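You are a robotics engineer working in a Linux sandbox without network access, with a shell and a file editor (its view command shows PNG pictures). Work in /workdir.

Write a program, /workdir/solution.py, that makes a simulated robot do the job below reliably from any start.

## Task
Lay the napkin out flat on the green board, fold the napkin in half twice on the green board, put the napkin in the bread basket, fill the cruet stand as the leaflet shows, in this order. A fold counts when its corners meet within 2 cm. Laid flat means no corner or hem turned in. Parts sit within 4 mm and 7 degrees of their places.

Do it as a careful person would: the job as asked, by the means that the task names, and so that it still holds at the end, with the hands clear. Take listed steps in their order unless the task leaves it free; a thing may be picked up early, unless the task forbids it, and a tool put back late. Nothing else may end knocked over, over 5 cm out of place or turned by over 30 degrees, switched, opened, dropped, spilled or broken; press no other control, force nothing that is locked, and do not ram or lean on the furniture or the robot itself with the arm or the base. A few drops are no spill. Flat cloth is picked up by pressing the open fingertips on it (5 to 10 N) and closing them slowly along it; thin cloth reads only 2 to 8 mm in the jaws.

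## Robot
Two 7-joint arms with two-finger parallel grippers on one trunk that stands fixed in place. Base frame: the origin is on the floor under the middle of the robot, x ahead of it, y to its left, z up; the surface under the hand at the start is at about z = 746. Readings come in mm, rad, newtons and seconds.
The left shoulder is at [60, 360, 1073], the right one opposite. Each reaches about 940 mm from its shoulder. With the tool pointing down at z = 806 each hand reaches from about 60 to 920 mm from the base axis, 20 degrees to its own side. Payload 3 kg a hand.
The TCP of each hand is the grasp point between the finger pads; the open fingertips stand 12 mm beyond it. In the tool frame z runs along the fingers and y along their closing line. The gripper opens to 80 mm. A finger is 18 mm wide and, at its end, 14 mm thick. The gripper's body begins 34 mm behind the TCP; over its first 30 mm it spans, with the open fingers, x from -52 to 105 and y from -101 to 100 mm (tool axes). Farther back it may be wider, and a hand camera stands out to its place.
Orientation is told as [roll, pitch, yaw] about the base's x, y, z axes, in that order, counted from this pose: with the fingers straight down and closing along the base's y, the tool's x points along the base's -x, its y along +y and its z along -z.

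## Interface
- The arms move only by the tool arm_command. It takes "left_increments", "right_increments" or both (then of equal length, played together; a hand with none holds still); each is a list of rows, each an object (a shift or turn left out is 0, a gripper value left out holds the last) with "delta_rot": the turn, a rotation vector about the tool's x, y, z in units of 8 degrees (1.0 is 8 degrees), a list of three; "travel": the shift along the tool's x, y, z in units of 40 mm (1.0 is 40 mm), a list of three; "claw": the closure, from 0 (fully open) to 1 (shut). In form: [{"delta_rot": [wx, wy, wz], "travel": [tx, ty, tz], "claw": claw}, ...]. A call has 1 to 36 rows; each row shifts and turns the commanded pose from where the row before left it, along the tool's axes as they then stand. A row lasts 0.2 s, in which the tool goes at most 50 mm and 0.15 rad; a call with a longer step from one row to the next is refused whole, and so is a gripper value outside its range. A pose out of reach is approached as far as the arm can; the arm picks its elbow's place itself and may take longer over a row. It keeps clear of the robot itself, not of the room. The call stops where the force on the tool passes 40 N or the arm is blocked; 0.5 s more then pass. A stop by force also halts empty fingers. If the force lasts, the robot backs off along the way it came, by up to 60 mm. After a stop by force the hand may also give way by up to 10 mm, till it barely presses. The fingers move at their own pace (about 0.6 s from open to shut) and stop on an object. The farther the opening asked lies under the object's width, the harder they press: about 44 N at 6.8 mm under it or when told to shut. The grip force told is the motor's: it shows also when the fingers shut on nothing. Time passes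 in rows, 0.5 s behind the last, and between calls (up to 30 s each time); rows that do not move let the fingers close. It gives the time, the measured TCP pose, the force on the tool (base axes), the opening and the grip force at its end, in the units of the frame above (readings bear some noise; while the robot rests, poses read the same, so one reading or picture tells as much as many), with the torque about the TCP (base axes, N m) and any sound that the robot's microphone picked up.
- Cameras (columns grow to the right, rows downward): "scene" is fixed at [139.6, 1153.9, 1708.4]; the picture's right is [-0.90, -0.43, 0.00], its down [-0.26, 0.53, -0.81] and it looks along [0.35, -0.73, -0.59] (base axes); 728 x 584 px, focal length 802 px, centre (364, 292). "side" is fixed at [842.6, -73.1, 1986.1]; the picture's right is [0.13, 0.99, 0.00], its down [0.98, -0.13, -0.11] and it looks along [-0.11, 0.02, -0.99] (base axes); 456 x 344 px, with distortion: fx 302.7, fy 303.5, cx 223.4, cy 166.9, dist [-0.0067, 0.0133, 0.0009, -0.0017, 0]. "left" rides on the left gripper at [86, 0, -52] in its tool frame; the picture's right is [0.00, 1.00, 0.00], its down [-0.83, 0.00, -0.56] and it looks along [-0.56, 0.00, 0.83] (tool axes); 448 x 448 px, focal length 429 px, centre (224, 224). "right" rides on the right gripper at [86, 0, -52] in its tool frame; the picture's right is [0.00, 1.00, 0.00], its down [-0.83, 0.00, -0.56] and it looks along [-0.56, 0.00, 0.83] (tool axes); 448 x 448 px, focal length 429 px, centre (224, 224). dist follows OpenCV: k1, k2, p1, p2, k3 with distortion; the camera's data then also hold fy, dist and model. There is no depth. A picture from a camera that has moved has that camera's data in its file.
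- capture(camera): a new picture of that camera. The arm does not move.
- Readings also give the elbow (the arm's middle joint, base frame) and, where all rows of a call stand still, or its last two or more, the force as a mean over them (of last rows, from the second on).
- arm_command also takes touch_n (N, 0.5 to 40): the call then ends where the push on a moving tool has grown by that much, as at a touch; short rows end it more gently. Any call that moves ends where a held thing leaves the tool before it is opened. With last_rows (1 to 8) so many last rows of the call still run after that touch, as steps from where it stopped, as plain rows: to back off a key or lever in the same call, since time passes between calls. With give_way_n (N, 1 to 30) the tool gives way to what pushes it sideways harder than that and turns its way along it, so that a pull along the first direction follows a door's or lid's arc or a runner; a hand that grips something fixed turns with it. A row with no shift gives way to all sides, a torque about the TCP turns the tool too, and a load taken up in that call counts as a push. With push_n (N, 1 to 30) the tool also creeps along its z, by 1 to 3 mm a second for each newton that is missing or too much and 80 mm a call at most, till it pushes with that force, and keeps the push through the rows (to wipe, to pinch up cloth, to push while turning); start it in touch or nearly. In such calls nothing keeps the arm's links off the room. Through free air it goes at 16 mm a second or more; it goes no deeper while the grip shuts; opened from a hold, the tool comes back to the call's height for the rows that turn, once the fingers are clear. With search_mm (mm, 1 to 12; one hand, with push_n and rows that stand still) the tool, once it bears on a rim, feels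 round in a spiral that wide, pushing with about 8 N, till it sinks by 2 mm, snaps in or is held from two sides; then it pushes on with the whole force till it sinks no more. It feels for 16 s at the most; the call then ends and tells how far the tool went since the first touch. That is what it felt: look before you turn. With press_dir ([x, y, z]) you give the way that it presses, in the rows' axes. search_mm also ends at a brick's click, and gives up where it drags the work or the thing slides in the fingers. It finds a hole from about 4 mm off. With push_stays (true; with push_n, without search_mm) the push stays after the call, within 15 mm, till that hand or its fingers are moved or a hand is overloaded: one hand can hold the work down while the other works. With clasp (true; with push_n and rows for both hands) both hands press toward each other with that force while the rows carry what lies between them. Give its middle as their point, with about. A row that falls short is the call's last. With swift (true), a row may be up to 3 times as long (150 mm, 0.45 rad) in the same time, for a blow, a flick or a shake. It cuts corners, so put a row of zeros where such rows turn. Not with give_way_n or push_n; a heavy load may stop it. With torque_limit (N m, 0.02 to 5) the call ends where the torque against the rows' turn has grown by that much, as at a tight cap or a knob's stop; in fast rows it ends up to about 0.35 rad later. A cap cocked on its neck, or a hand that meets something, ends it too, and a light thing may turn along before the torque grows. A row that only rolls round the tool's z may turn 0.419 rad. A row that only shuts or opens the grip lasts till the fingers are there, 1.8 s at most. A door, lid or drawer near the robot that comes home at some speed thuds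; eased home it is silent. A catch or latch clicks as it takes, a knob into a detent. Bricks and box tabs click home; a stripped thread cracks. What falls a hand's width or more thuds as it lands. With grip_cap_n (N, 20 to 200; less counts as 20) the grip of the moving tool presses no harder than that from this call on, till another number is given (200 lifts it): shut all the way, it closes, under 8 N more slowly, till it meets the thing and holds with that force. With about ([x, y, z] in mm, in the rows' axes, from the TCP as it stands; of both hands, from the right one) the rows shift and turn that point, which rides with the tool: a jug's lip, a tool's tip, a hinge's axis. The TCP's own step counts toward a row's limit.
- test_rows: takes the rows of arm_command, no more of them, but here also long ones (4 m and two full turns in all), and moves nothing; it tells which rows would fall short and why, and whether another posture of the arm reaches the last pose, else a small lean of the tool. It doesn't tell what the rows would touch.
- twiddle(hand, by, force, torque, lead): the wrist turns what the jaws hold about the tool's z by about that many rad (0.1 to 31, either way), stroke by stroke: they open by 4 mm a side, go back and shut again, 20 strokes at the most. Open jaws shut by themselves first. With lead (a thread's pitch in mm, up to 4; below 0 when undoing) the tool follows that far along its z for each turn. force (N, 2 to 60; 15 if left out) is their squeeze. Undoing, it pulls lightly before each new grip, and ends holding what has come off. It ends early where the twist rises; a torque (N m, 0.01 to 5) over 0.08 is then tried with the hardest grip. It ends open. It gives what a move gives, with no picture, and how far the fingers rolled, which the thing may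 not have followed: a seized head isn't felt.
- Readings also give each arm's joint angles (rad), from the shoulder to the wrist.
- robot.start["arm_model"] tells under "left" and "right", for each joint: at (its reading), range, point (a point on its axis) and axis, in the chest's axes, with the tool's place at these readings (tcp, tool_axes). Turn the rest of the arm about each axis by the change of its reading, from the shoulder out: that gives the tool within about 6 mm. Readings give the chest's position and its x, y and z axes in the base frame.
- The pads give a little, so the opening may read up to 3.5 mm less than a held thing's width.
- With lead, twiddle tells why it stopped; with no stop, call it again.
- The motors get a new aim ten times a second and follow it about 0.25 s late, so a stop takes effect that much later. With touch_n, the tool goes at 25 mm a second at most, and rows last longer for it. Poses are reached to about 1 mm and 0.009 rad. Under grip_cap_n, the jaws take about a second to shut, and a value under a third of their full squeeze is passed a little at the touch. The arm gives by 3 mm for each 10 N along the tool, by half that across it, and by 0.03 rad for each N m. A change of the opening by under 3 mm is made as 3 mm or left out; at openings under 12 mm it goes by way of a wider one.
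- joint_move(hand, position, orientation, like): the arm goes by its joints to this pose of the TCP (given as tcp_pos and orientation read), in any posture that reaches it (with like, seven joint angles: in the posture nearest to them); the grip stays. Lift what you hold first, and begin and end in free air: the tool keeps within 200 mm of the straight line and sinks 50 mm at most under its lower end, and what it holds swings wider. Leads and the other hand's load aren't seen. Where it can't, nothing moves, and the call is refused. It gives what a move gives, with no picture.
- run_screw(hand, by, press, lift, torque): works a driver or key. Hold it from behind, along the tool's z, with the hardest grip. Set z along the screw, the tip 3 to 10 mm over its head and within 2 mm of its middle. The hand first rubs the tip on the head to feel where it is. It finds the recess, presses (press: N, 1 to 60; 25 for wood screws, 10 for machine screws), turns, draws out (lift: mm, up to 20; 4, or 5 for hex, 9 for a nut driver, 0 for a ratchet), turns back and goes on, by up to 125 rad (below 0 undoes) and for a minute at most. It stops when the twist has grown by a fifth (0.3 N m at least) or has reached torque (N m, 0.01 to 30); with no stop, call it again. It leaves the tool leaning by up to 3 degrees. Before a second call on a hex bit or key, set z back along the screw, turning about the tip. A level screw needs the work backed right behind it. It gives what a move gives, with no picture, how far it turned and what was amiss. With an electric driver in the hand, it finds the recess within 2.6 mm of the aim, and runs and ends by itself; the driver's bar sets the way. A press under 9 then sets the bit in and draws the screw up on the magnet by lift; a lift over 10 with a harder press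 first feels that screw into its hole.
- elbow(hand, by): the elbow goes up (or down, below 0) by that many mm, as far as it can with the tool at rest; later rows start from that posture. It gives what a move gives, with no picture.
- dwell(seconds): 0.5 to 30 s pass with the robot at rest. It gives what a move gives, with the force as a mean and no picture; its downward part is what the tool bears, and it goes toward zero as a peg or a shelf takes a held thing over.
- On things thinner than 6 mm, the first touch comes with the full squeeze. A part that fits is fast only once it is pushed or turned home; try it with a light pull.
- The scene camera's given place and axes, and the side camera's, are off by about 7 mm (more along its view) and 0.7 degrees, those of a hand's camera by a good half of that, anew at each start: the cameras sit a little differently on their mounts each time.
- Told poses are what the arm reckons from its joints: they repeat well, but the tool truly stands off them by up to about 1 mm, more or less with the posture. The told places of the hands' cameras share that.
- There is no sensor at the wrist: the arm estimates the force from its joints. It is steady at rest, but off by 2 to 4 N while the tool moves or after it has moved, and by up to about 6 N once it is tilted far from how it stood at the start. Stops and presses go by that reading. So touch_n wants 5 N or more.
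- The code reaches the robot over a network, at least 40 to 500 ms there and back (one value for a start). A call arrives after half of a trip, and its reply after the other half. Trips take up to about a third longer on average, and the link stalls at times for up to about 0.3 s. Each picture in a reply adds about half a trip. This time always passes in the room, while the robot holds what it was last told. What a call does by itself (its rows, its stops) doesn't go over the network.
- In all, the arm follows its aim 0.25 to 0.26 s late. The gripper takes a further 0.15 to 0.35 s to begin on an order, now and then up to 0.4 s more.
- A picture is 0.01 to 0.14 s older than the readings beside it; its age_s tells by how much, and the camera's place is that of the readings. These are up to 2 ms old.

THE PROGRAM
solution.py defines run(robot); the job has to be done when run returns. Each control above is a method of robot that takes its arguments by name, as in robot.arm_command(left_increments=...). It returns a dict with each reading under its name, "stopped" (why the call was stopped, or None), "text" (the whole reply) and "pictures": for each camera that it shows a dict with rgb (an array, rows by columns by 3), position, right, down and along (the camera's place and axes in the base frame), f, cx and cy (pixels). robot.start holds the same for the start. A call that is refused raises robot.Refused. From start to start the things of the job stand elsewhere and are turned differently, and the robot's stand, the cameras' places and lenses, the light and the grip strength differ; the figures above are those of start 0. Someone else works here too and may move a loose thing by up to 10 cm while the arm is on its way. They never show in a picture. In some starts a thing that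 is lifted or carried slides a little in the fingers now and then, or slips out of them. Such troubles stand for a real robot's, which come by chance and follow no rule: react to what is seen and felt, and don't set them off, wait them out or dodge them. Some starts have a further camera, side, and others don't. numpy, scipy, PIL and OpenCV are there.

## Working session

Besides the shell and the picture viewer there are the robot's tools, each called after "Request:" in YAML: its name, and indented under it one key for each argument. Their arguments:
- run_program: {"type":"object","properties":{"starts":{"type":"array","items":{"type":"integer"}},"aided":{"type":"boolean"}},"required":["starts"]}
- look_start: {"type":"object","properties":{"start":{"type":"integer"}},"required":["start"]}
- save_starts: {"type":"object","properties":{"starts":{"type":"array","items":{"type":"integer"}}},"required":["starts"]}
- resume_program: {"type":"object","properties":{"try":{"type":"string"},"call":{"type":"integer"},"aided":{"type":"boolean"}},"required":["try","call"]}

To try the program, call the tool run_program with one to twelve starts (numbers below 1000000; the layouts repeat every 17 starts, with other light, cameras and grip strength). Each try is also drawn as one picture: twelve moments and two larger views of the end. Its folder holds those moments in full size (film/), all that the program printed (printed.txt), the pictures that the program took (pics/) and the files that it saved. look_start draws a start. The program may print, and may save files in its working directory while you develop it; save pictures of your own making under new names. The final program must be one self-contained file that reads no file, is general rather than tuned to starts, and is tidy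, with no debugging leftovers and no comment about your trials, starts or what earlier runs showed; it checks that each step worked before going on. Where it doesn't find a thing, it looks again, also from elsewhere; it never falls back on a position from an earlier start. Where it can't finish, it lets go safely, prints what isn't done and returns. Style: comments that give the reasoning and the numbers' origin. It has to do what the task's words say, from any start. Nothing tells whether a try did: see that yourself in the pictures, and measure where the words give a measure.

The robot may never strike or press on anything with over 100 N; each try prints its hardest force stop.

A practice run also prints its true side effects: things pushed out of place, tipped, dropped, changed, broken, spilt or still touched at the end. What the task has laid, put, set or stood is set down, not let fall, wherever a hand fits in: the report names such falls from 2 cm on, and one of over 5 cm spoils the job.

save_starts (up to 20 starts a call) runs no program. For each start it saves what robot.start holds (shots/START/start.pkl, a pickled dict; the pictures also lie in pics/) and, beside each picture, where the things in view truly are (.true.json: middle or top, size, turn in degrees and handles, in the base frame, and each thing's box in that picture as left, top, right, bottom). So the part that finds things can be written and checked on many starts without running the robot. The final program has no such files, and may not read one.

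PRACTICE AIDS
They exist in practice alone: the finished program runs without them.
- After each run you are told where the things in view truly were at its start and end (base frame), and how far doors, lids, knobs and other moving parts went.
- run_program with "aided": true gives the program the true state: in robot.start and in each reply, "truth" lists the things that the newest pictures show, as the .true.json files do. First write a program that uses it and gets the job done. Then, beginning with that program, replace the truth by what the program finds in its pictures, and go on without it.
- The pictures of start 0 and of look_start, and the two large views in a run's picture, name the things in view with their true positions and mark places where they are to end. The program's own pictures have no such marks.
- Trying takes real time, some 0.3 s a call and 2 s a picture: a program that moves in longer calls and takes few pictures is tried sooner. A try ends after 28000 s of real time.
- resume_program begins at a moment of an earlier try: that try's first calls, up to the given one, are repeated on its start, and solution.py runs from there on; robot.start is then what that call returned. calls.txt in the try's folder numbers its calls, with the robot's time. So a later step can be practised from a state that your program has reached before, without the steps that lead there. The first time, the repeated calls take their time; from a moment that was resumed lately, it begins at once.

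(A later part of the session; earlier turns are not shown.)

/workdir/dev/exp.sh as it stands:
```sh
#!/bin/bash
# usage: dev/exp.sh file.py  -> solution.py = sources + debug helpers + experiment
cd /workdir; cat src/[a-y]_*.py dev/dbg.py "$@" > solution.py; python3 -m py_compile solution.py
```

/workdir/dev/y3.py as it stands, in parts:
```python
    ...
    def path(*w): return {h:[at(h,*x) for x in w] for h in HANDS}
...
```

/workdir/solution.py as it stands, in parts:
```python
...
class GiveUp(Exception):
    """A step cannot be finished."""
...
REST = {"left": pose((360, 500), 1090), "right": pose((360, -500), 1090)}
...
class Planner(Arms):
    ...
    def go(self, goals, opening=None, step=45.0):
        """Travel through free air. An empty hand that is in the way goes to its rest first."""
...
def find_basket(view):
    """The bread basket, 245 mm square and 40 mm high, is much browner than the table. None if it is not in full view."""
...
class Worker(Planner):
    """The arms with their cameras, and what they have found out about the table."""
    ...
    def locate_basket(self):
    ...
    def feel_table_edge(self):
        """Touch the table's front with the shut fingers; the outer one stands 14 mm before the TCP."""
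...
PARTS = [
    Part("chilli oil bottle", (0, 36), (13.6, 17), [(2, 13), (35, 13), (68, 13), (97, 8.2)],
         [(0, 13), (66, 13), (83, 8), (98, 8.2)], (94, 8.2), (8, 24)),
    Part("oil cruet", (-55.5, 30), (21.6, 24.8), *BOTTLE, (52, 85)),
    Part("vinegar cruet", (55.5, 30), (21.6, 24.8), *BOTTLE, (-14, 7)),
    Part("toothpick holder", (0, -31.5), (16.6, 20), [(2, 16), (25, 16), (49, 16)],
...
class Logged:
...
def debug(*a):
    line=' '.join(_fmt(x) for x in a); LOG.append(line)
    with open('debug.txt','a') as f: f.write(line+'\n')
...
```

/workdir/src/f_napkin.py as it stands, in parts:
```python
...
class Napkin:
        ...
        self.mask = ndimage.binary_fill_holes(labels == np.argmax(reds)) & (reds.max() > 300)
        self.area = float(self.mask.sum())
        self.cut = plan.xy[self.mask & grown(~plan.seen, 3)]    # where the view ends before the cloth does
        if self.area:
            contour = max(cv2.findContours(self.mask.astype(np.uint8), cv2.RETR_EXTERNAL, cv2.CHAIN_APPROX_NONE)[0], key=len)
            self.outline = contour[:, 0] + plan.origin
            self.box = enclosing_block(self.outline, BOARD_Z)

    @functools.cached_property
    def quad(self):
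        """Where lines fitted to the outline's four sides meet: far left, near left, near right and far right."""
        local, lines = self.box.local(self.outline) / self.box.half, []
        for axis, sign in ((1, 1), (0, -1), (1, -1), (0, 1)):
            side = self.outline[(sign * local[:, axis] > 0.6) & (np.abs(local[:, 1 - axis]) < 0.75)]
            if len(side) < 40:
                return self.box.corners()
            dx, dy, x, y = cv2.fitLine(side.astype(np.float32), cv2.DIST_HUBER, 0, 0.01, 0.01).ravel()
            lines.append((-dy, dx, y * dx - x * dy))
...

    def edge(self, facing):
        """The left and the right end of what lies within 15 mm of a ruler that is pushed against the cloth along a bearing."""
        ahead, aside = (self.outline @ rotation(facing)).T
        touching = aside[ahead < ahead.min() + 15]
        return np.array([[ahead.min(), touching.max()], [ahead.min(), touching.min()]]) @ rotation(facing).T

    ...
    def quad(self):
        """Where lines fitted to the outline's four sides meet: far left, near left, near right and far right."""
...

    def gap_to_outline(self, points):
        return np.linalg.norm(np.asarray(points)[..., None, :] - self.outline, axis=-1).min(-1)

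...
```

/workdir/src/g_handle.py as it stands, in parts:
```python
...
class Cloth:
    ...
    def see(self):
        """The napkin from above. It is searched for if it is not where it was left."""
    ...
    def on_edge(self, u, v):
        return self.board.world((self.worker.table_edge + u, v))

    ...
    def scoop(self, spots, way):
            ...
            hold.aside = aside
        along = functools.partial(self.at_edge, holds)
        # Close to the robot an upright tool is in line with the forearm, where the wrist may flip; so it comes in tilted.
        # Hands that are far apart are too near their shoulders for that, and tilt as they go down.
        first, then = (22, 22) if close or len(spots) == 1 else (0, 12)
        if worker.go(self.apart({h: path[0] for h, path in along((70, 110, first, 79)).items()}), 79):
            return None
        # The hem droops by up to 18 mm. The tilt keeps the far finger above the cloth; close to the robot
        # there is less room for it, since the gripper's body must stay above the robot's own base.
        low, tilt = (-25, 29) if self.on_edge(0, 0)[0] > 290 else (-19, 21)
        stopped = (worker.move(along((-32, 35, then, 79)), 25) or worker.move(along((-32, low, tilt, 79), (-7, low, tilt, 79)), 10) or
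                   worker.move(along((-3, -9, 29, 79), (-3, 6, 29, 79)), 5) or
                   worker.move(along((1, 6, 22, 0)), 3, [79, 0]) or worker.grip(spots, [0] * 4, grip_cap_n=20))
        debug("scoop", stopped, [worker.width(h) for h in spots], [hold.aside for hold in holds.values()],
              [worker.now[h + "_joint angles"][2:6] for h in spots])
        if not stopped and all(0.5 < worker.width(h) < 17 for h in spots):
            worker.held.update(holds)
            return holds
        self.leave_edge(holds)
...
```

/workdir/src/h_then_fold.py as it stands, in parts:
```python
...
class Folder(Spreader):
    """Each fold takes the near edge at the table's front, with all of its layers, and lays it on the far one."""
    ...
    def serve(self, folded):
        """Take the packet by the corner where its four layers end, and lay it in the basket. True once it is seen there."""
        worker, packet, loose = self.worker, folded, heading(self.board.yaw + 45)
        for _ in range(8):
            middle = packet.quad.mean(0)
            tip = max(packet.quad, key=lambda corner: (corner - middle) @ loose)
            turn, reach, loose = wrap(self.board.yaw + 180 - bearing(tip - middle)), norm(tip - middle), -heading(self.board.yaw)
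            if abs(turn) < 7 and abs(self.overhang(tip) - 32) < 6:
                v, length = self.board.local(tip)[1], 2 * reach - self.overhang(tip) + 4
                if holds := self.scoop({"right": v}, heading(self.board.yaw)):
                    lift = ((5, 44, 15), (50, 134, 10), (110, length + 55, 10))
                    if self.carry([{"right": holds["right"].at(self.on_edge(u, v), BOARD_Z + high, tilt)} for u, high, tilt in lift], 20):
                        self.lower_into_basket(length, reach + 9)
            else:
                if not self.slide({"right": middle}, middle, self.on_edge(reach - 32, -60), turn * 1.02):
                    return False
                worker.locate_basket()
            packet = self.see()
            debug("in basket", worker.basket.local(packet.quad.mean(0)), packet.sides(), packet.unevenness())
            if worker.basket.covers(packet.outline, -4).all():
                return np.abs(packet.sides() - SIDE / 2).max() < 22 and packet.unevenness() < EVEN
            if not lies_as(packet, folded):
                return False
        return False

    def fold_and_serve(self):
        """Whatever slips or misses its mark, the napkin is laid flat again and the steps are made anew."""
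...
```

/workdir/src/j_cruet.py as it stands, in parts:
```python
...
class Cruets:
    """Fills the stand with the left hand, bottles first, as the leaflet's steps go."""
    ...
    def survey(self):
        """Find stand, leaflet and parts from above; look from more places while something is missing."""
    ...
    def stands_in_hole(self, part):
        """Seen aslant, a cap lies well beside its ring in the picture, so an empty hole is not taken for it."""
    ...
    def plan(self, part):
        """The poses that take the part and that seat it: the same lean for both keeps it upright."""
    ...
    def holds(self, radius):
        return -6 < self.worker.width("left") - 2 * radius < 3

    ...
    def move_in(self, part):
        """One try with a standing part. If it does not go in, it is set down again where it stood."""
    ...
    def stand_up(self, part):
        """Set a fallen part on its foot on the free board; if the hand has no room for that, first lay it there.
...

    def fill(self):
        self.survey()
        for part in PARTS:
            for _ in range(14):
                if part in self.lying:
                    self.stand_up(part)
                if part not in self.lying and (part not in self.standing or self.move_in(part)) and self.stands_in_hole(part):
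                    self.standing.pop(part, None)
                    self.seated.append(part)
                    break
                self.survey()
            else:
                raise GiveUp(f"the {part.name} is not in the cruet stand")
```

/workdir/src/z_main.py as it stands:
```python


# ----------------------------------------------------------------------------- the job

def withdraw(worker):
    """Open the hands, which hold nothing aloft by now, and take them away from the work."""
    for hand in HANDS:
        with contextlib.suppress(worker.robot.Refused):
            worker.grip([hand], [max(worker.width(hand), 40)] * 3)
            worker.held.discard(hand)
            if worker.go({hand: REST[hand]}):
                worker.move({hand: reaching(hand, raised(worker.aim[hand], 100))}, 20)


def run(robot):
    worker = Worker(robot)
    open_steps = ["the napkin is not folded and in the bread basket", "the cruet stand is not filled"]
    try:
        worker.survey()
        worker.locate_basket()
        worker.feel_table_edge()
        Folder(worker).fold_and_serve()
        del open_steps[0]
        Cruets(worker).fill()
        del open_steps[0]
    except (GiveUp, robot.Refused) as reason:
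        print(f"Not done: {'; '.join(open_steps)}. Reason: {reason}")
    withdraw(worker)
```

```bash
cd /workdir && cat src/b_camera.py
```

```text
# ----------------------------------------------------------------------------- cameras

CAMERA_AT = np.array([86.0, 0.0, -52.0])    # on the hand, in tool axes
CAMERA_TILT = 34.3                          # degrees between its view and the fingers


def camera_pose(target, distance, yaw, slant=0.0):
    """The pose that sees a point from that far, from straight above or slanted forward by some degrees."""
    p = pose((0, 0), 0, yaw, heading(yaw) * (slant - CAMERA_TILT))
    along = np.r_[heading(yaw) * math.sin(math.radians(slant)), -math.cos(math.radians(slant))]
    p[:3] = np.asarray(target, float) - along * distance - axes(p) @ CAMERA_AT
    return p


def on_level(xy, z):
    xy = np.asarray(xy, float)
    return np.concatenate([xy, np.broadcast_to(z, xy.shape[:-1])[..., None]], -1)


def sample(image, pixels):
    """Bilinear values of an image at an array of (column, row) places."""
    where = [pixels[..., 1], pixels[..., 0]]
    if image.ndim == 2:
        return ndimage.map_coordinates(image.astype(np.float32), where, order=1, mode="nearest")
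    return np.stack([sample(image[..., k], pixels) for k in range(image.shape[2])], -1)


def redness(rgb):
    """About -0.2 on the board, 0.1 on the table and on white checks, 0.55 on red checks."""
    rgb = np.asarray(rgb, np.float32)
    return (rgb[..., 0] - rgb[..., 1]) / (rgb[..., 0] + rgb[..., 1] + 8)


def pinkness(rgb):
    """Free of shading and nearly of colour cast: -0.6 on the board, 0 on the table, 0.2 on pink and 0.9 on red checks."""
    return np.log(np.maximum(rgb, 0, dtype=np.float32) + 12) @ np.array([1, -2, 1], np.float32)


def is_green(rgb):
    """The board's green; the oil is a yellow green with as much red in it as green."""
    rgb = np.asarray(rgb, np.float32)
    return (redness(rgb) < -0.09) & (rgb[..., 2] > 0.4 * rgb[..., 1]) & (rgb[..., 2] < 0.97 * rgb[..., 1])


def disc(radius):
    size = 2 * round(radius) + 1
    return cv2.getStructuringElement(cv2.MORPH_ELLIPSE, (size, size))


def opened(mask, radius):
    return cv2.morphologyEx(mask.astype(np.uint8), cv2.MORPH_OPEN, disc(radius)) > 0


def closed(mask, radius):
    return cv2.morphologyEx(mask.astype(np.uint8), cv2.MORPH_CLOSE, disc(radius)) > 0


def grown(mask, radius):
    return cv2.dilate(mask.astype(np.uint8), disc(radius)) > 0


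def largest(mask):
    labels, count = ndimage.label(mask)
    return labels == 1 + np.argmax(np.bincount(labels.ravel())[1:]) if count else mask


class View:
    """A picture with its pinhole camera. `seen` leaves out what the hand's own fingers cover."""

    def __init__(self, picture, mount=np.zeros(6), opening=None):
        self.rgb = np.asarray(picture["rgb"])
        self.focal = picture["f"]
        self.centre = np.array([picture["cx"], picture["cy"]]) - 0.5
        self.told_position = np.array(picture["position"], float)
        self.told_frame = np.column_stack([picture[k] for k in ("right", "down", "along")])
        self.correct(mount)
        self.seen = np.ones(self.rgb.shape[:2], bool)
        if opening is not None:
            # The fingertips are about 100 mm from the lens and show below row 335 of 448.
            rows, columns = np.indices(self.seen.shape)
            aside = np.abs(columns - self.centre[0]) / self.focal * 100 - opening / 2
            self.seen = (rows < 0.72 * len(rows)) | (aside < -12) | (aside > 30)

    def correct(self, mount):
        """Apply the mount's error: a shift (mm) and a turn (degrees), both in the camera's own axes."""
        self.position = self.told_position + self.told_frame @ mount[:3]
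        self.frame = self.told_frame @ Rotation.from_rotvec(mount[3:], degrees=True).as_matrix()

    def project(self, points):
        local = (np.asarray(points, float) - self.position) @ self.frame
        return local[..., :2] / np.maximum(local[..., 2:], 1e-3) * self.focal + self.centre

    def rays(self, pixels):
        flat = (np.asarray(pixels, float) - self.centre) / self.focal
        return np.concatenate([flat, np.ones_like(flat[..., :1])], -1) @ self.frame.T

    def locate(self, pixels, z):
        """Where the pixels' rays meet a level."""
        rays = self.rays(pixels)
        return (self.position + rays * ((z - self.position[2]) / np.minimum(rays[..., 2:], -1e-3)))[..., :2]

    def shows(self, points):
        pixels = np.round(self.project(points)).astype(int)
        inner = np.clip(pixels, 1, np.array(self.seen.shape[::-1]) - 2)
        return (inner == pixels).all(-1) & self.seen[inner[..., 1], inner[..., 0]]

    def hide(self, points):
        """Leave out what a solid with these corner points covers."""
        points = np.asarray(points, float)
        depth = (points - self.position) @ self.frame[:, 2] - 30
        ahead, behind = points[depth > 0], points[depth <= 0]
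        if not len(ahead):
            return
        # What reaches behind the lens is cut off just before it.
        part = (depth[depth > 0, None] / (depth[depth > 0, None] - depth[depth <= 0]))[..., None]
        points = np.vstack([ahead, (ahead[:, None] + part * (behind - ahead[:, None])).reshape(-1, 3)])
        cover = np.zeros(self.seen.shape, np.uint8)
        cv2.fillConvexPoly(cover, cv2.convexHull(self.project(points).round().astype(np.int32)), 1)
        self.seen = self.seen & ~grown(cover, 2)

    def colours(self, points):
        return sample(self.rgb, self.project(points))


class Plan:
    """One level of a view, redrawn from straight above: columns along x, rows along y, `scale` pixels a mm."""

    def __init__(self, view, centre, half, z, scale=1.0):
        self.view, self.origin, self.scale = view, np.subtract(centre, half), scale
        rows, columns = np.indices((round(2 * half * scale),) * 2)
        self.xy = self.origin + np.stack([columns, rows], -1) / scale
        points = on_level(self.xy, z)
        self.rgb = cv2.remap(view.rgb, view.project(points).astype(np.float32), None, cv2.INTER_CUBIC,
                             borderMode=cv2.BORDER_REPLICATE).astype(np.float32)
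        self.seen = view.shows(points)

    def at(self, image, xy):
        return sample(image, (np.asarray(xy, float) - self.origin) * self.scale)
```

```bash
cd /workdir && python - <<'E'
s=open('src/f_napkin.py').read()
a=s.index("    @functools.cached_property\n    def quad(self):", s.index("    def edge(self"))
b=s.index("    def gap_to_outline")
s=s[:a]+s[b:]
open('src/f_napkin.py','w').write(s)

s=open('src/g_handle.py').read()
s=s.replace("""        # there is less room for it, since the gripper's body must stay above the robot's own base.
        low, tilt = (-25, 29) if self.on_edge(0, 0)[0] > 290 else (-19, 21)
""","""        # there is less room for it, since the gripper's body must stay above the robot's own base, also as it leans aside.
        most = max(abs(hold.aside) for hold in holds.values())
        low, tilt = (-25, 29) if self.on_edge(0, 0)[0] > 290 else (-19.5 + most / 5.5, 21 - most / 14)
""")
open('src/g_handle.py','w').write(s)

s=open('src/h_then_fold.py').read()
s=s.replace("""            packet = self.see()
            debug("in basket",""","""            packet = self.see()
            worker.basket = find_basket(packet.plan.view) or worker.basket
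            debug("in basket",""")
open('src/h_then_fold.py','w').write(s)

s=open('src/j_cruet.py').read()
a=s.index("    def fill(self):")
s=s[:a]+'''    def put_in(self, part):
        """One try at a part, from wherever it is. True once it is seen in its hole."""
        if part in self.lying:
            self.stand_up(part)
        return part not in self.lying and (part not in self.standing or self.move_in(part)) and self.stands_in_hole(part)

    def fill(self):
        self.worker.go({"right": REST["right"]})
        self.survey()
        for part in PARTS:
            reason = "it was lost or did not go in"
            for _ in range(10):
                try:
                    if self.put_in(part):
                        break
                except GiveUp as hindrance:
                    reason = hindrance
                    debug("hindrance", hindrance)
                self.survey()
            else:
                raise GiveUp(f"the {part.name} is not in the cruet stand: {reason}")
            self.standing.pop(part, None)
            self.seated.append(part)
'''
open('src/j_cruet.py','w').write(s)
E
cat > dev/w1.py <<'E'
LIMIT=1000
class Late(Exception): pass
def run(robot):
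    robot=Logged(robot,0); ROBOT.append(robot); A=Worker(robot); old=A.picture; limit=[LIMIT]
    def picture(h):
        if A.now['time']>limit[0]: raise Late()
        return old(h)
    A.picture=picture
    A.survey(); debug('MOUNTS',{h:m for h,m in A.mounts.items()},A.board.centre,A.board.yaw)
    A.locate_basket(); A.feel_table_edge(); C=Folder(A)
    pickle.dump((A.mounts,A.board.centre,A.board.yaw,A.basket.centre,A.basket.yaw,A.table_edge),open('cal.pkl','wb'))
    try:
        C.fold_and_serve(); debug('SERVED',A.now['time'],'#%d'%robot.n)
    except (GiveUp,Late) as e:
        debug('GIVEUP',repr(e)); return
    limit[0]=1200
    try:
        Cruets(A).fill(); debug('FILLED',A.now['time'])
    except (GiveUp,Late) as e: debug('GIVEUP',repr(e)); return
    withdraw(A)
E
dev/exp.sh src/z_main.py dev/w1.py; cat > dev/names.py <<'E'
# poor man's pyflakes: global names that are used but never defined, and defined but never used
import ast,builtins,sys,re
src=open(sys.argv[1]).read(); t=ast.parse(src)
defined=set(dir(builtins))
for n in ast.walk(t):
    if isinstance(n,(ast.FunctionDef,ast.ClassDef)): defined.add(n.name)
    elif isinstance(n,ast.arg): defined.add(n.arg)
    elif isinstance(n,ast.Name) and isinstance(n.ctx,ast.Store): defined.add(n.id)
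    elif isinstance(n,ast.alias): defined.add((n.asname or n.name).split('.')[0])
    elif isinstance(n,ast.ExceptHandler) and n.name: defined.add(n.name)
used={n.id for n in ast.walk(t) if isinstance(n,ast.Name) and isinstance(n.ctx,ast.Load)}
attrs={n.attr for n in ast.walk(t) if isinstance(n,ast.Attribute) and isinstance(n.ctx,ast.Load)}
print('undefined',used-defined)
print('unused',sorted(d for d in defined-set(dir(builtins)) if d not in used|attrs and not d.startswith('_')))
stored={n.attr for n in ast.walk(t) if isinstance(n,ast.Attribute) and isinstance(n.ctx,ast.Store)}|defined
own={n.attr for n in ast.walk(t) if isinstance(n,ast.Attribute) and isinstance(n.value,ast.Name) and n.value.id in('self','worker','napkin','drape','part','view','plan','board','packet')}
print('attrs undefined',own-stored)
E
python dev/names.py solution.py
```

```text
undefined set()
unused ['OFFSET', 'nap', 'os', 'overview', 'peek', 'run', 'time']
attrs undefined set()
```

Request:
run_program:
  starts: [68,69,70,72,73,75,76,78,79,80,81,84]
  aided: true

```text
start 68: the program ran to its end; ended at 1015 s after 415 calls; force stops 0; side effects: none; picture: runs/099_start68/film.png
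truly, at the start (base frame, mm): napkin middle [587.0, -308.0, 758.0], its own corners [[638.0, -294.0, 740.0], [674.0, -344.0, 762.0], [602.0, -391.0, 778.0], [512.0, -215.0, 741.0]], 29% lying open; green board top [645.0, 40.0, 746.0], turned 90.0 degrees; bread basket top [860.0, -351.0, 745.0], turned -89.0 degrees; cruet stand middle [739.0, 482.0, 796.0], turned -112.0 degrees; oil cruet middle [476.0, 279.0, 810.0], turned -132.0 degrees; chilli oil bottle middle [731.0, 284.0, 789.0], turned -150.0 degrees; vinegar cruet middle [606.0, 373.0, 810.0], turned -104.0 degrees; salt shaker middle [603.0, 553.0, 773.0], turned 129.0 degrees; toothpick holder middle [612.0, 479.0, 771.0], turned -154.0 degrees; pepper shaker middle [548.0, 302.0, 773.0], turned 99.0 degrees; bread basket middle [860.0, -351.0, 760.0], turned -89.0 degrees; cruet stand leaflet middle [965.0, 375.0, 873.0], turned -84.0 degrees
truly, at the end (base frame, mm): napkin middle [845.0, -336.0, 747.0], its own corners [[770.0, -264.0, 746.0], [769.0, -258.0, 751.0], [769.0, -257.0, 748.0], [766.0, -262.0, 746.0]], 26% lying open; green board top [645.0, 40.0, 746.0], turned 90.0 degrees; bread basket top [860.0, -351.0, 745.0], turned -89.0 degrees; cruet stand middle [739.0, 482.0, 796.0], turned -112.0 degrees; oil cruet middle [476.0, 279.0, 810.0], turned -132.0 degrees; chilli oil bottle middle [731.0, 284.0, 789.0], turned -150.0 degrees; vinegar cruet middle [606.0, 373.0, 810.0], turned -104.0 degrees; salt shaker middle [603.0, 553.0, 773.0], turned 129.0 degrees; toothpick holder middle [612.0, 479.0, 771.0], turned -154.0 degrees; pepper shaker middle [548.0, 302.0, 773.0], turned 99.0 degrees

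start 69: the program ran to its end; ended at 1031 s after 500 calls; force stops 0; side effects: none; picture: runs/099_start69/film.png
truly, at the start (base frame, mm): napkin middle [517.0, -332.0, 754.0], its own corners [[572.0, -309.0, 740.0], [621.0, -347.0, 741.0], [497.0, -435.0, 741.0], [394.0, -251.0, 741.0]], 38% lying open; green board top [595.0, -10.0, 746.0], turned 90.0 degrees; bread basket top [823.0, -386.0, 745.0], turned -80.0 degrees; cruet stand middle [721.0, 329.0, 796.0], turned -103.0 degrees; oil cruet middle [627.0, 480.0, 810.0], turned 80.0 degrees; chilli oil bottle middle [576.0, 228.0, 789.0], turned 62.0 degrees; vinegar cruet middle [504.0, 256.0, 810.0], turned 108.0 degrees; salt shaker middle [414.0, 334.0, 773.0], turned -135.0 degrees; toothpick holder middle [581.0, 392.0, 771.0], turned 175.0 degrees; pepper shaker middle [517.0, 368.0, 773.0], turned 29.0 degrees; bread basket middle [823.0, -386.0, 760.0], turned -80.0 degrees
truly, at the end (base frame, mm): napkin middle [576.0, -39.0, 748.0], its own corners [[750.0, 124.0, 747.0], [422.0, 117.0, 747.0], [409.0, -200.0, 747.0], [733.0, -192.0, 747.0]], 95% lying open; green board top [595.0, -10.0, 746.0], turned 90.0 degrees; bread basket top [823.0, -386.0, 745.0], turned -80.0 degrees; cruet stand middle [721.0, 329.0, 796.0], turned -103.0 degrees; oil cruet middle [627.0, 480.0, 810.0], turned 80.0 degrees; chilli oil bottle middle [576.0, 228.0, 789.0], turned 62.0 degrees; vinegar cruet middle [504.0, 256.0, 810.0], turned 108.0 degrees; salt shaker middle [414.0, 334.0, 773.0], turned -135.0 degrees; toothpick holder middle [581.0, 392.0, 771.0], turned 175.0 degrees; pepper shaker middle [517.0, 368.0, 773.0], turned 29.0 degrees

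start 70: the program ran to its end; ended at 1007 s after 506 calls; force stops 0; side effects: none; picture: runs/099_start70/film.png
truly, at the start (base frame, mm): napkin middle [583.0, -438.0, 754.0], its own corners [[635.0, -415.0, 741.0], [669.0, -494.0, 741.0], [517.0, -598.0, 741.0], [518.0, -307.0, 743.0]], 41% lying open; green board top [645.0, -60.0, 746.0], turned 90.0 degrees; bread basket top [864.0, -440.0, 745.0], turned -100.0 degrees; cruet stand middle [769.0, 334.0, 796.0], turned -94.0 degrees; oil cruet middle [606.0, 317.0, 810.0], turned 13.0 degrees; chilli oil bottle middle [558.0, 375.0, 789.0], turned -102.0 degrees; vinegar cruet middle [568.0, 180.0, 810.0], turned -47.0 degrees; salt shaker middle [675.0, 189.0, 773.0], turned -64.0 degrees; toothpick holder middle [649.0, 467.0, 771.0], turned 41.0 degrees; pepper shaker middle [465.0, 177.0, 773.0], turned -46.0 degrees; bread basket middle [864.0, -440.0, 760.0], turned -100.0 degrees
truly, at the end (base frame, mm): napkin middle [697.0, -147.0, 750.0], its own corners [[667.0, -374.0, 744.0], [494.0, -92.0, 747.0], [782.0, 64.0, 747.0], [739.0, -220.0, 747.0]], 77% lying open; green board top [645.0, -60.0, 746.0], turned 90.0 degrees; bread basket top [866.0, -443.0, 745.0], turned -99.0 degrees; cruet stand middle [769.0, 334.0, 796.0], turned -94.0 degrees; oil cruet middle [606.0, 317.0, 810.0], turned 13.0 degrees; chilli oil bottle middle [558.0, 375.0, 789.0], turned -102.0 degrees; vinegar cruet middle [568.0, 180.0, 810.0], turned -47.0 degrees; salt shaker middle [675.0, 189.0, 773.0], turned -64.0 degrees; toothpick holder middle [649.0, 467.0, 771.0], turned 41.0 degrees; pepper shaker middle [465.0, 177.0, 773.0], turned -46.0 degrees

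start 72: the program ran to its end; ended at 1053 s after 464 calls; force stops 0; side effects: none; picture: runs/099_start72/film.png
truly, at the start (base frame, mm): napkin middle [497.0, -403.0, 755.0], its own corners [[542.0, -359.0, 741.0], [591.0, -427.0, 747.0], [527.0, -516.0, 741.0], [419.0, -317.0, 741.0]], 31% lying open; green board top [545.0, -60.0, 746.0], turned 90.0 degrees; bread basket top [844.0, -408.0, 745.0], turned -91.0 degrees; cruet stand middle [630.0, 273.0, 796.0], turned -90.0 degrees; oil cruet middle [438.0, 336.0, 810.0], turned 83.0 degrees; chilli oil bottle middle [513.0, 283.0, 789.0], turned -121.0 degrees; vinegar cruet middle [620.0, 450.0, 810.0], turned -86.0 degrees; salt shaker middle [517.0, 190.0, 773.0], turned -171.0 degrees; toothpick holder middle [549.0, 450.0, 771.0], turned -160.0 degrees; pepper shaker middle [424.0, 243.0, 773.0], turned 43.0 degrees; cruet stand leaflet middle [865.0, 140.0, 873.0], turned -87.0 degrees
truly, at the end (base frame, mm): napkin middle [526.0, -93.0, 747.0], its own corners [[370.0, -264.0, 747.0], [351.0, 59.0, 753.0], [681.0, 85.0, 747.0], [702.0, -247.0, 749.0]], 99% lying open; green board top [545.0, -60.0, 746.0], turned 90.0 degrees; bread basket top [844.0, -408.0, 745.0], turned -91.0 degrees; cruet stand middle [630.0, 273.0, 796.0], turned -90.0 degrees; oil cruet middle [438.0, 336.0, 810.0], turned 83.0 degrees; chilli oil bottle middle [513.0, 283.0, 789.0], turned -121.0 degrees; vinegar cruet middle [620.0, 450.0, 810.0], turned -86.0 degrees; salt shaker middle [517.0, 190.0, 773.0], turned -171.0 degrees; toothpick holder middle [549.0, 450.0, 771.0], turned -160.0 degrees; pepper shaker middle [424.0, 243.0, 773.0], turned 43.0 degrees

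start 73: the program ran to its end; ended at 1010 s after 441 calls; force stops 0; side effects: napkin is still touched; picture: runs/099_start73/film.png
truly, at the start (base frame, mm): napkin middle [533.0, -399.0, 755.0], its own corners [[599.0, -341.0, 741.0], [636.0, -435.0, 742.0], [475.0, -535.0, 741.0], [452.0, -281.0, 742.0]], 38% lying open; green board top [595.0, -60.0, 746.0], turned 90.0 degrees; bread basket top [843.0, -439.0, 745.0], turned -100.0 degrees; cruet stand middle [727.0, 287.0, 796.0], turned -85.0 degrees; oil cruet middle [497.0, 211.0, 810.0], turned 88.0 degrees; chilli oil bottle middle [605.0, 260.0, 789.0], turned 158.0 degrees; vinegar cruet middle [721.0, 442.0, 810.0], turned -142.0 degrees; salt shaker middle [466.0, 275.0, 773.0], turned 173.0 degrees; toothpick holder middle [398.0, 177.0, 771.0], turned -162.0 degrees; pepper shaker middle [563.0, 457.0, 773.0], turned -13.0 degrees; cruet stand leaflet middle [932.0, 288.0, 873.0], turned -89.0 degrees
truly, at the end (base frame, mm): napkin middle [551.0, -3.0, 1206.0], its own corners [[590.0, 16.0, 1187.0], [567.0, -50.0, 1046.0], [532.0, -39.0, 1050.0], [510.0, 55.0, 1225.0]], 15% lying open; green board top [595.0, -60.0, 746.0], turned 90.0 degrees; bread basket top [843.0, -439.0, 745.0], turned -100.0 degrees; cruet stand middle [727.0, 287.0, 796.0], turned -85.0 degrees; oil cruet middle [497.0, 211.0, 810.0], turned 88.0 degrees; chilli oil bottle middle [605.0, 260.0, 789.0], turned 158.0 degrees; vinegar cruet middle [721.0, 442.0, 810.0], turned -142.0 degrees; salt shaker middle [466.0, 275.0, 773.0], turned 173.0 degrees; toothpick holder middle [398.0, 177.0, 771.0], turned -162.0 degrees; pepper shaker middle [563.0, 457.0, 773.0], turned -13.0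 degrees; cruet stand leaflet middle [932.0, 288.0, 873.0], turned -89.0 degrees

start 75: the program ran to its end; ended at 1002 s after 518 calls; force stops 0; side effects: napkin is still touched; picture: runs/099_start75/film.png
truly, at the start (base frame, mm): napkin middle [613.0, -379.0, 755.0], its own corners [[641.0, -347.0, 741.0], [701.0, -369.0, 772.0], [670.0, -507.0, 741.0], [503.0, -347.0, 741.0]], 33% lying open; green board top [695.0, -10.0, 746.0], turned 90.0 degrees; bread basket top [915.0, -361.0, 745.0], turned -62.0 degrees; cruet stand middle [783.0, 392.0, 796.0], turned 13.0 degrees; oil cruet middle [640.0, 255.0, 810.0], turned -175.0 degrees; chilli oil bottle middle [613.0, 344.0, 789.0], turned -44.0 degrees; vinegar cruet middle [539.0, 330.0, 810.0], turned -125.0 degrees; salt shaker middle [851.0, 228.0, 773.0], turned -7.0 degrees; toothpick holder middle [582.0, 250.0, 771.0], turned -168.0 degrees; pepper shaker middle [624.0, 407.0, 773.0], turned -138.0 degrees
truly, at the end (base frame, mm): napkin middle [564.0, -18.0, 1172.0], its own corners [[561.0, 5.0, 1197.0], [557.0, -31.0, 1210.0], [503.0, -68.0, 999.0], [625.0, -19.0, 1012.0]], 14% lying open; green board top [695.0, -10.0, 746.0], turned 90.0 degrees; bread basket top [915.0, -361.0, 745.0], turned -62.0 degrees; cruet stand middle [783.0, 392.0, 796.0], turned 13.0 degrees; oil cruet middle [640.0, 255.0, 810.0], turned -175.0 degrees; chilli oil bottle middle [613.0, 344.0, 789.0], turned -44.0 degrees; vinegar cruet middle [539.0, 330.0, 810.0], turned -125.0 degrees; salt shaker middle [851.0, 228.0, 773.0], turned -7.0 degrees; toothpick holder middle [582.0, 250.0, 771.0], turned -168.0 degrees; pepper shaker middle [624.0, 407.0, 773.0], turned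 -138.0 degrees

start 76: the program ran to its end; ended at 1002 s after 446 calls; force stops 0; side effects: none; picture: runs/099_start76/film.png
truly, at the start (base frame, mm): napkin middle [607.0, -441.0, 756.0], its own corners [[656.0, -416.0, 741.0], [699.0, -469.0, 749.0], [631.0, -557.0, 741.0], [491.0, -367.0, 743.0]], 32% lying open; green board top [695.0, -60.0, 746.0], turned 90.0 degrees; bread basket top [929.0, -409.0, 745.0], turned -94.0 degrees; cruet stand middle [802.0, 292.0, 796.0], turned -20.0 degrees; oil cruet middle [637.0, 192.0, 810.0], turned 117.0 degrees; chilli oil bottle middle [563.0, 221.0, 789.0], turned 70.0 degrees; vinegar cruet middle [582.0, 325.0, 810.0], turned -96.0 degrees; salt shaker middle [635.0, 257.0, 773.0], turned -62.0 degrees; toothpick holder middle [822.0, 442.0, 771.0], turned -64.0 degrees; pepper shaker middle [703.0, 166.0, 773.0], turned -72.0 degrees; bread basket middle [929.0, -409.0, 760.0], turned -94.0 degrees; cruet stand leaflet middle [1032.0, 272.0, 873.0], turned -94.0 degrees
truly, at the end (base frame, mm): napkin middle [756.0, -123.0, 750.0], its own corners [[708.0, -185.0, 751.0], [808.0, 20.0, 755.0], [606.0, -107.0, 747.0], [707.0, -304.0, 741.0]], 55% lying open; green board top [695.0, -60.0, 746.0], turned 90.0 degrees; bread basket top [957.0, -423.0, 745.0], turned -101.0 degrees; cruet stand middle [802.0, 292.0, 796.0], turned -20.0 degrees; oil cruet middle [637.0, 192.0, 810.0], turned 117.0 degrees; chilli oil bottle middle [563.0, 221.0, 789.0], turned 70.0 degrees; vinegar cruet middle [582.0, 325.0, 810.0], turned -96.0 degrees; salt shaker middle [635.0, 257.0, 773.0], turned -62.0 degrees; toothpick holder middle [822.0, 442.0, 771.0], turned -64.0 degrees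; pepper shaker middle [703.0, 166.0, 773.0], turned -72.0 degrees

start 78: the program ran to its end; ended at 1049 s after 470 calls; force stops 1, the hardest at 40 N; side effects: none; picture: runs/099_start78/film.png
truly, at the start (base frame, mm): napkin middle [404.0, -350.0, 756.0], its own corners [[445.0, -323.0, 741.0], [507.0, -377.0, 742.0], [435.0, -461.0, 741.0], [297.0, -278.0, 741.0]], 28% lying open; green board top [495.0, -10.0, 746.0], turned 90.0 degrees; bread basket top [742.0, -357.0, 745.0], turned -70.0 degrees; cruet stand middle [601.0, 306.0, 796.0], turned 109.0 degrees; oil cruet middle [494.0, 487.0, 810.0], turned 157.0 degrees; chilli oil bottle middle [312.0, 235.0, 789.0], turned -155.0 degrees; vinegar cruet middle [318.0, 295.0, 810.0], turned -21.0 degrees; salt shaker middle [368.0, 222.0, 773.0], turned 136.0 degrees; toothpick holder middle [398.0, 298.0, 771.0], turned -5.0 degrees; pepper shaker middle [375.0, 361.0, 773.0], turned -111.0 degrees; cruet stand leaflet middle [807.0, 253.0, 873.0], turned -87.0 degrees; bread basket middle [742.0, -357.0, 760.0], turned -70.0 degrees
truly, at the end (base frame, mm): napkin middle [473.0, -41.0, 747.0], its own corners [[644.0, -196.0, 752.0], [311.0, -210.0, 747.0], [302.0, 109.0, 749.0], [627.0, 127.0, 764.0]], 98% lying open; green board top [495.0, -10.0, 746.0], turned 90.0 degrees; bread basket top [742.0, -357.0, 745.0], turned -70.0 degrees; cruet stand middle [601.0, 306.0, 796.0], turned 109.0 degrees; oil cruet middle [494.0, 487.0, 810.0], turned 157.0 degrees; chilli oil bottle middle [312.0, 235.0, 789.0], turned -155.0 degrees; vinegar cruet middle [318.0, 295.0, 810.0], turned -21.0 degrees; salt shaker middle [368.0, 222.0, 773.0], turned 136.0 degrees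; toothpick holder middle [398.0, 298.0, 771.0], turned -5.0 degrees; pepper shaker middle [375.0, 361.0, 773.0], turned -111.0 degrees

start 79: the program ran to its end; ended at 1002 s after 454 calls; force stops 0; side effects: none; picture: runs/099_start79/film.png
truly, at the start (base frame, mm): napkin middle [501.0, -315.0, 758.0], its own corners [[543.0, -286.0, 740.0], [549.0, -308.0, 755.0], [527.0, -441.0, 741.0], [413.0, -254.0, 741.0]], 28% lying open; green board top [595.0, 40.0, 746.0], turned 90.0 degrees; bread basket top [826.0, -308.0, 745.0], turned -100.0 degrees; cruet stand middle [723.0, 454.0, 796.0], turned -99.0 degrees; oil cruet middle [501.0, 363.0, 810.0], turned 180.0 degrees; chilli oil bottle middle [702.0, 269.0, 789.0], turned 107.0 degrees; vinegar cruet middle [556.0, 277.0, 810.0], turned 19.0 degrees; salt shaker middle [403.0, 345.0, 773.0], turned -177.0 degrees; toothpick holder middle [580.0, 519.0, 771.0], turned 144.0 degrees; pepper shaker middle [436.0, 277.0, 773.0], turned 39.0 degrees; cruet stand leaflet middle [934.0, 345.0, 873.0], turned -88.0 degrees; bread basket middle [826.0, -308.0, 760.0], turned -100.0 degrees
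truly, at the end (base frame, mm): napkin middle [567.0, 34.0, 748.0], its own corners [[417.0, -142.0, 747.0], [401.0, 158.0, 750.0], [715.0, 209.0, 747.0], [744.0, -116.0, 755.0]], 95% lying open; green board top [595.0, 40.0, 746.0], turned 90.0 degrees; bread basket top [861.0, -316.0, 745.0], turned -105.0 degrees; cruet stand middle [723.0, 454.0, 796.0], turned -99.0 degrees; oil cruet middle [501.0, 363.0, 810.0], turned 180.0 degrees; chilli oil bottle middle [702.0, 269.0, 789.0], turned 107.0 degrees; vinegar cruet middle [556.0, 277.0, 810.0], turned 19.0 degrees; salt shaker middle [403.0, 345.0, 773.0], turned -177.0 degrees; toothpick holder middle [580.0, 519.0, 771.0], turned 144.0 degrees; pepper shaker middle [436.0, 277.0, 773.0], turned 39.0 degrees

start 80: the program ran to its end; ended at 1208 s after 558 calls; force stops 0; side effects: toothpick pot is still touched; picture: runs/099_start80/film.png
truly, at the start (base frame, mm): napkin middle [489.0, -336.0, 758.0], its own corners [[531.0, -300.0, 740.0], [577.0, -351.0, 777.0], [482.0, -399.0, 741.0], [403.0, -240.0, 746.0]], 34% lying open; green board top [545.0, 40.0, 746.0], turned 90.0 degrees; bread basket top [848.0, -286.0, 745.0], turned -88.0 degrees; cruet stand middle [665.0, 361.0, 796.0], turned -85.0 degrees; oil cruet middle [540.0, 432.0, 810.0], turned 86.0 degrees; chilli oil bottle middle [466.0, 408.0, 789.0], turned 167.0 degrees; vinegar cruet middle [604.0, 533.0, 810.0], turned -31.0 degrees; salt shaker middle [392.0, 269.0, 773.0], turned 162.0 degrees; toothpick holder middle [472.0, 266.0, 771.0], turned 77.0 degrees; pepper shaker middle [456.0, 340.0, 773.0], turned -64.0 degrees; cruet stand leaflet middle [861.0, 413.0, 873.0], turned -91.0 degrees
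truly, at the end (base frame, mm): napkin middle [839.0, -280.0, 748.0], its own corners [[761.0, -207.0, 752.0], [760.0, -205.0, 751.0], [760.0, -206.0, 747.0], [761.0, -209.0, 758.0]], 26% lying open; green board top [545.0, 40.0, 746.0], turned 90.0 degrees; bread basket top [848.0, -286.0, 745.0], turned -88.0 degrees; cruet stand middle [665.0, 361.0, 796.0], turned -85.0 degrees; oil cruet middle [689.0, 420.0, 818.0], turned 80.0 degrees; chilli oil bottle middle [700.0, 363.0, 797.0], turned -169.0 degrees; vinegar cruet middle [700.0, 309.0, 818.0], turned -55.0 degrees; salt shaker middle [392.0, 269.0, 773.0], turned 162.0 degrees; toothpick holder middle [632.0, 358.0, 901.0], turned -51.0 degrees; pepper shaker middle [456.0, 340.0, 773.0], turned -64.0 degrees; cruet stand leaflet middle [861.0, 413.0, 873.0], turned -91.0 degrees

start 81: the program ran to its end; ended at 1026 s after 472 calls; force stops 0; side effects: none; picture: runs/099_start81/film.png
truly, at the start (base frame, mm): napkin middle [546.0, -239.0, 755.0], its own corners [[583.0, -184.0, 741.0], [628.0, -329.0, 741.0], [531.0, -365.0, 741.0], [430.0, -168.0, 741.0]], 36% lying open; green board top [595.0, 90.0, 746.0], turned 90.0 degrees; bread basket top [823.0, -304.0, 745.0], turned -77.0 degrees; cruet stand middle [701.0, 411.0, 796.0], turned -15.0 degrees; oil cruet middle [442.0, 412.0, 810.0], turned -151.0 degrees; chilli oil bottle middle [776.0, 553.0, 789.0], turned -111.0 degrees; vinegar cruet middle [550.0, 389.0, 810.0], turned -152.0 degrees; salt shaker middle [478.0, 319.0, 773.0], turned 144.0 degrees; toothpick holder middle [391.0, 322.0, 771.0], turned -107.0 degrees; pepper shaker middle [565.0, 469.0, 773.0], turned 9.0 degrees
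truly, at the end (base frame, mm): napkin middle [549.0, 7.0, 765.0], its own corners [[587.0, 61.0, 748.0], [500.0, 198.0, 747.0], [615.0, -14.0, 747.0], [604.0, -71.0, 760.0]], 27% lying open; green board top [595.0, 90.0, 746.0], turned 90.0 degrees; bread basket top [823.0, -304.0, 745.0], turned -77.0 degrees; cruet stand middle [701.0, 411.0, 796.0], turned -15.0 degrees; oil cruet middle [442.0, 412.0, 810.0], turned -151.0 degrees; chilli oil bottle middle [776.0, 553.0, 789.0], turned -111.0 degrees; vinegar cruet middle [550.0, 389.0, 810.0], turned -152.0 degrees; salt shaker middle [478.0, 319.0, 773.0], turned 144.0 degrees; toothpick holder middle [391.0, 322.0, 771.0], turned -107.0 degrees; pepper shaker middle [565.0, 469.0, 773.0], turned 9.0 degrees

start 84: the program ran to its end; ended at 791 s after 358 calls; force stops 0; side effects: none; picture: runs/099_start84/film.png
truly, at the start (base frame, mm): napkin middle [571.0, -259.0, 756.0], its own corners [[596.0, -230.0, 741.0], [670.0, -297.0, 741.0], [579.0, -342.0, 741.0], [483.0, -182.0, 741.0]], 28% lying open; green board top [645.0, 90.0, 746.0], turned 90.0 degrees; bread basket top [896.0, -248.0, 745.0], turned -67.0 degrees; cruet stand middle [776.0, 441.0, 796.0], turned -65.0 degrees; oil cruet middle [616.0, 487.0, 810.0], turned -84.0 degrees; chilli oil bottle middle [486.0, 433.0, 789.0], turned -134.0 degrees; vinegar cruet middle [518.0, 325.0, 810.0], turned -37.0 degrees; salt shaker middle [595.0, 378.0, 773.0], turned 79.0 degrees; toothpick holder middle [441.0, 320.0, 771.0], turned 23.0 degrees; pepper shaker middle [642.0, 602.0, 773.0], turned -170.0 degrees
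truly, at the end (base frame, mm): napkin middle [898.0, -259.0, 748.0], its own corners [[854.0, -355.0, 761.0], [846.0, -357.0, 748.0], [848.0, -358.0, 747.0], [849.0, -353.0, 746.0]], 27% lying open; green board top [645.0, 90.0, 746.0], turned 90.0 degrees; bread basket top [896.0, -248.0, 745.0], turned -67.0 degrees; cruet stand middle [776.0, 441.0, 796.0], turned -65.0 degrees; oil cruet middle [781.0, 505.0, 818.0], turned -108.0 degrees; chilli oil bottle middle [808.0, 455.0, 797.0], turned -80.0 degrees; vinegar cruet middle [826.0, 404.0, 818.0], turned -43.0 degrees; salt shaker middle [723.0, 477.0, 781.0], turned 94.0 degrees; toothpick holder middle [747.0, 427.0, 779.0], turned -109.0 degrees; pepper shaker middle [770.0, 379.0, 781.0], turned 120.0 degrees; cruet stand leaflet middle [988.0, 351.0, 873.0], turned -90.0 degrees
```

```bash
cd /workdir; wc -l runs/099*/debug.txt; cat > dev/sum.py <<'E'
import sys,glob,re
for d in sorted(glob.glob('runs/%s_*'%sys.argv[1])):
    out=[]
    for l in open(d+'/debug.txt'):
        w=l.split()
        if not w: continue
        if w[0]=='t':
            m=re.match(r't (\S+) area (\S+)',l); out.append('%s:a%s'%(m[1],m[2][1:] if m[2][0]=='0' else m[2]))
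        elif w[0]=='pinch': out.append('P'+('' if float(w[-1])>0.5 else 'x'))
        elif w[0]=='catch': out.append('c' if w[1]=='True' else 'C')
        elif w[0]=='width' and float(w[1])<=0.5: out[-1]+='x'
        elif w[0]=='lay': out.append('L%s/%s'%(w[1],w[2]))
        elif w[0]=='smooth': out.append('sm')
        elif w[0]=='slide': out.append('s')
        elif w[0]=='scoop': out.append('SC'+('' if w[1]=='None' else '!'))
        elif w[0]=='moved': out.append('FOLD')
        elif w[0]=='play': out.append('<play!>')
        elif w[0]=='!!': out.append('!!')
        elif w[0] in('SERVED','FILLED','GIVEUP'): out.append(' '.join(w[:2]))
        elif w[0]=='in' and w[1]=='basket': out.append('see')
        elif w[0]=='basket' and w[1]=='plans': out.append('BASKET')
    print(d[5:],' '.join(out)); print()
E
python dev/sum.py 099
```

```text
   127 runs/099_start68/debug.txt
   161 runs/099_start69/debug.txt
   167 runs/099_start70/debug.txt
   141 runs/099_start72/debug.txt
   140 runs/099_start73/debug.txt
   176 runs/099_start75/debug.txt
   151 runs/099_start76/debug.txt
   153 runs/099_start78/debug.txt
   146 runs/099_start79/debug.txt
   176 runs/099_start80/debug.txt
   150 runs/099_start81/debug.txt
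   114 runs/099_start84/debug.txt
  1802 total
099_start68 116:a.27 P c C L255/-1 274:a.60 s SC L223/-1 341:a.66 !! P 417:a.62 P c c C L233/-1 636:a.83 s SC L221/-1 696:a.92 s SC L266/1 770:a1.01 s SC FOLD s SC FOLD s see s see SC BASKET GIVEUP Late()

099_start69 105:a.35 P c <play!> 184:a.23 P c C L264/-1 326:a.96 s SC L266/1 394:a1.00 s SC FOLD s s s SC FOLD 554:a.23 P c C L304/-1 692:a.34 P c C L276/-1 822:a.31 P c C L232/-1 958:a.79 s SC L247/1 GIVEUP Late()

099_start70 104:a.38 P c C L267/-1 240:a.46 s 243:a.46 P c C L271/-1 374:a.35 P c cx c C L274/-1 594:a.38 P C L296/-1 698:a.80 s SC L263/1 764:a1.00 s SC FOLD 830:a.46 s !! SC! 864:a.44 P c C L290/-1 GIVEUP Late()

099_start72 99:a.29 P c C L271/-1 231:a.70 s SC L217/-1 281:a.91 s SC L205/-1 340:a.82 s SC L193/-1 391:a.77 s SC L206/-1 445:a.97 s 464:a.98 P c C L241/-1 600:a.81 s SC L267/1 668:a.98 s SC L255/-1 718:a.97 s SC L265/1 782:a1.01 s SC s s s s s s SC s 993:a.92 s SC L259/1 GIVEUP Late()

099_start73 110:a.35 P c c c Cx C L252/-1 386:a.71 s SC L261/1 460:a.95 s SC L268/-1 524:a1.00 s SC s s s SC FOLD 677:a.53 s SC L272/1 753:a.53 s SC L271/-1 813:a.48 s SC L275/1 885:a.48 s SC L268/-1 947:a.51 Px <play!> 974:a.51 s 976:a.51 P GIVEUP Late()

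099_start75 109:a.31 P c c c c C L258/-1 397:a.61 s 400:a.61 P c C L268/-1 561:a.48 s 563:a.48 P c C L278/-1 701:a.33 !! P 769:a.31 P c C L260/-1 910:a.43 P c GIVEUP Late()

099_start76 119:a.30 P c C L289/-1 282:a.50 s 286:a.49 P c C L254/-1 440:a.53 s 443:a.53 P c C L303/-1 604:a.38 P c C L274/-1 761:a.42 !! P 846:a.35 P c C L281/-1 GIVEUP Late()

099_start78 !! 112:a.26 !! P <play!> 131:a.30 P <play!> 167:a.26 P c C L301/-1 303:a.68 s 306:a.68 P C L286/-1 393:a.80 s SC L214/-1 449:a.96 s 468:a.97 sm 489:a.97 sm 508:a.98 s SC L263/1 563:a1.00 s SC FOLD 624:a.50 s SC L278/1 682:a.50 s SC L271/-1 744:a.53 s SC 787:a.51 s 806:a.53 s SC 846:a.51 P c C L245/-1 992:a.98 s SC L263/1 GIVEUP Late()

099_start79 107:a.27 P c <play!> 196:a.22 P c C L311/-1 332:a.58 s 334:a.58 P c C L228/-1 495:a.82 s SC L226/-1 555:a.91 s SC L260/1 624:a.91 s SC L256/-1 684:a.96 s SC L230/-1 744:a.90 P c c C L239/-1 932:a.82 s SC L242/1 GIVEUP Late()

099_start80 106:a.31 P c Cx C L263/-1 293:a.69 P c Cx Cx C L262/-1 513:a.84 s SC L258/1 583:a.99 s SC FOLD s SC FOLD s see SC BASKET see SERVED 780 GIVEUP Late()

099_start81 113:a.34 P c C L289/-1 260:a.84 s SC L256/1 332:a.99 s 351:a1.01 sm 375:a1.01 s SC FOLD s SC FOLD s see SC BASKET see 584:a.24 P c c c c c c 933:a.14 P c <play!> GIVEUP Late()

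099_start84 102:a.26 P c C L289/-1 230:a.65 s SC L263/1 293:a1.00 s SC FOLD s SC FOLD s see SC BASKET see SERVED 479 !! FILLED 791
```

```bash
cd /workdir && cat dev/show.sh; cat dev/tile.py; python - <<'E'
import sys,glob,cv2,numpy as np
sys.path.insert(0,'dev')
rows=[]
for s in (69,70,75,76,79):
    fs=sorted(glob.glob('runs/099_start%d/n*.png'%s)); print(s,len(fs))
    ims=[cv2.resize(cv2.imread(f),(200,200),interpolation=cv2.INTER_AREA) for f in fs]
    for i,im in enumerate(ims): cv2.putText(im,'%d:%d'%(s,i+1),(2,14),0,0.5,(0,0,0),2)
    rows.append(ims)
ims=[im for r in rows for im in r]
while len(ims)%9: ims.append(np.zeros((200,200,3),np.uint8))
cv2.imwrite('view/a.png',np.vstack([np.hstack(ims[i:i+9]) for i in range(0,len(ims),9)]))
E
```

```text
#!/bin/bash
# dev/show.sh run cols size [glob]
cd /workdir; python3 - "$@" <<'P'
import sys,glob,cv2; sys.path.insert(0,'dev'); from tile import tile
run,cols,size,*g=sys.argv[1:]; fs=[f for d in sorted(glob.glob(f'runs/{run}*')) for p in (g or ['n*.png']) for f in sorted(glob.glob(d+'/'+p))]
cv2.imwrite('view/a.png',tile([cv2.imread(f) for f in fs],int(cols),int(size),[f.split('start')[1][:-4] for f in fs]))
P
import sys,cv2,numpy as np
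def tile(ims,cols,size=None,labels=None):
    out=[]
    for i,im in enumerate(ims):
        if size: 
            k=size/max(im.shape[:2]); im=cv2.resize(im,None,fx=k,fy=k,interpolation=cv2.INTER_CUBIC if k>1 else cv2.INTER_AREA)
        if im.ndim==2: im=cv2.cvtColor(im,cv2.COLOR_GRAY2BGR)
        im=im.copy()
        if labels: cv2.putText(im,str(labels[i]),(4,16),0,.5,(0,255,255),1,cv2.LINE_AA)
        out.append(im)
    H=max(i.shape[0] for i in out); W=max(i.shape[1] for i in out)
    cols=min(cols,len(out)); rows=-(-len(out)//cols)
    M=np.zeros((rows*H,cols*W,3),np.uint8)
    for i,im in enumerate(out): M[i//cols*H:i//cols*H+im.shape[0],i%cols*W:i%cols*W+im.shape[1]]=im
    return M
if __name__=='__main__':
    out,cols,size,*fs=sys.argv[1:]
    cv2.imwrite(out,tile([cv2.imread(f) for f in fs],int(cols),int(size),['/'.join(f.split('/')[-3:]).replace('pics/','').replace('runs/','') for f in fs]))
69 14
70 11
75 11
76 10
79 11
```

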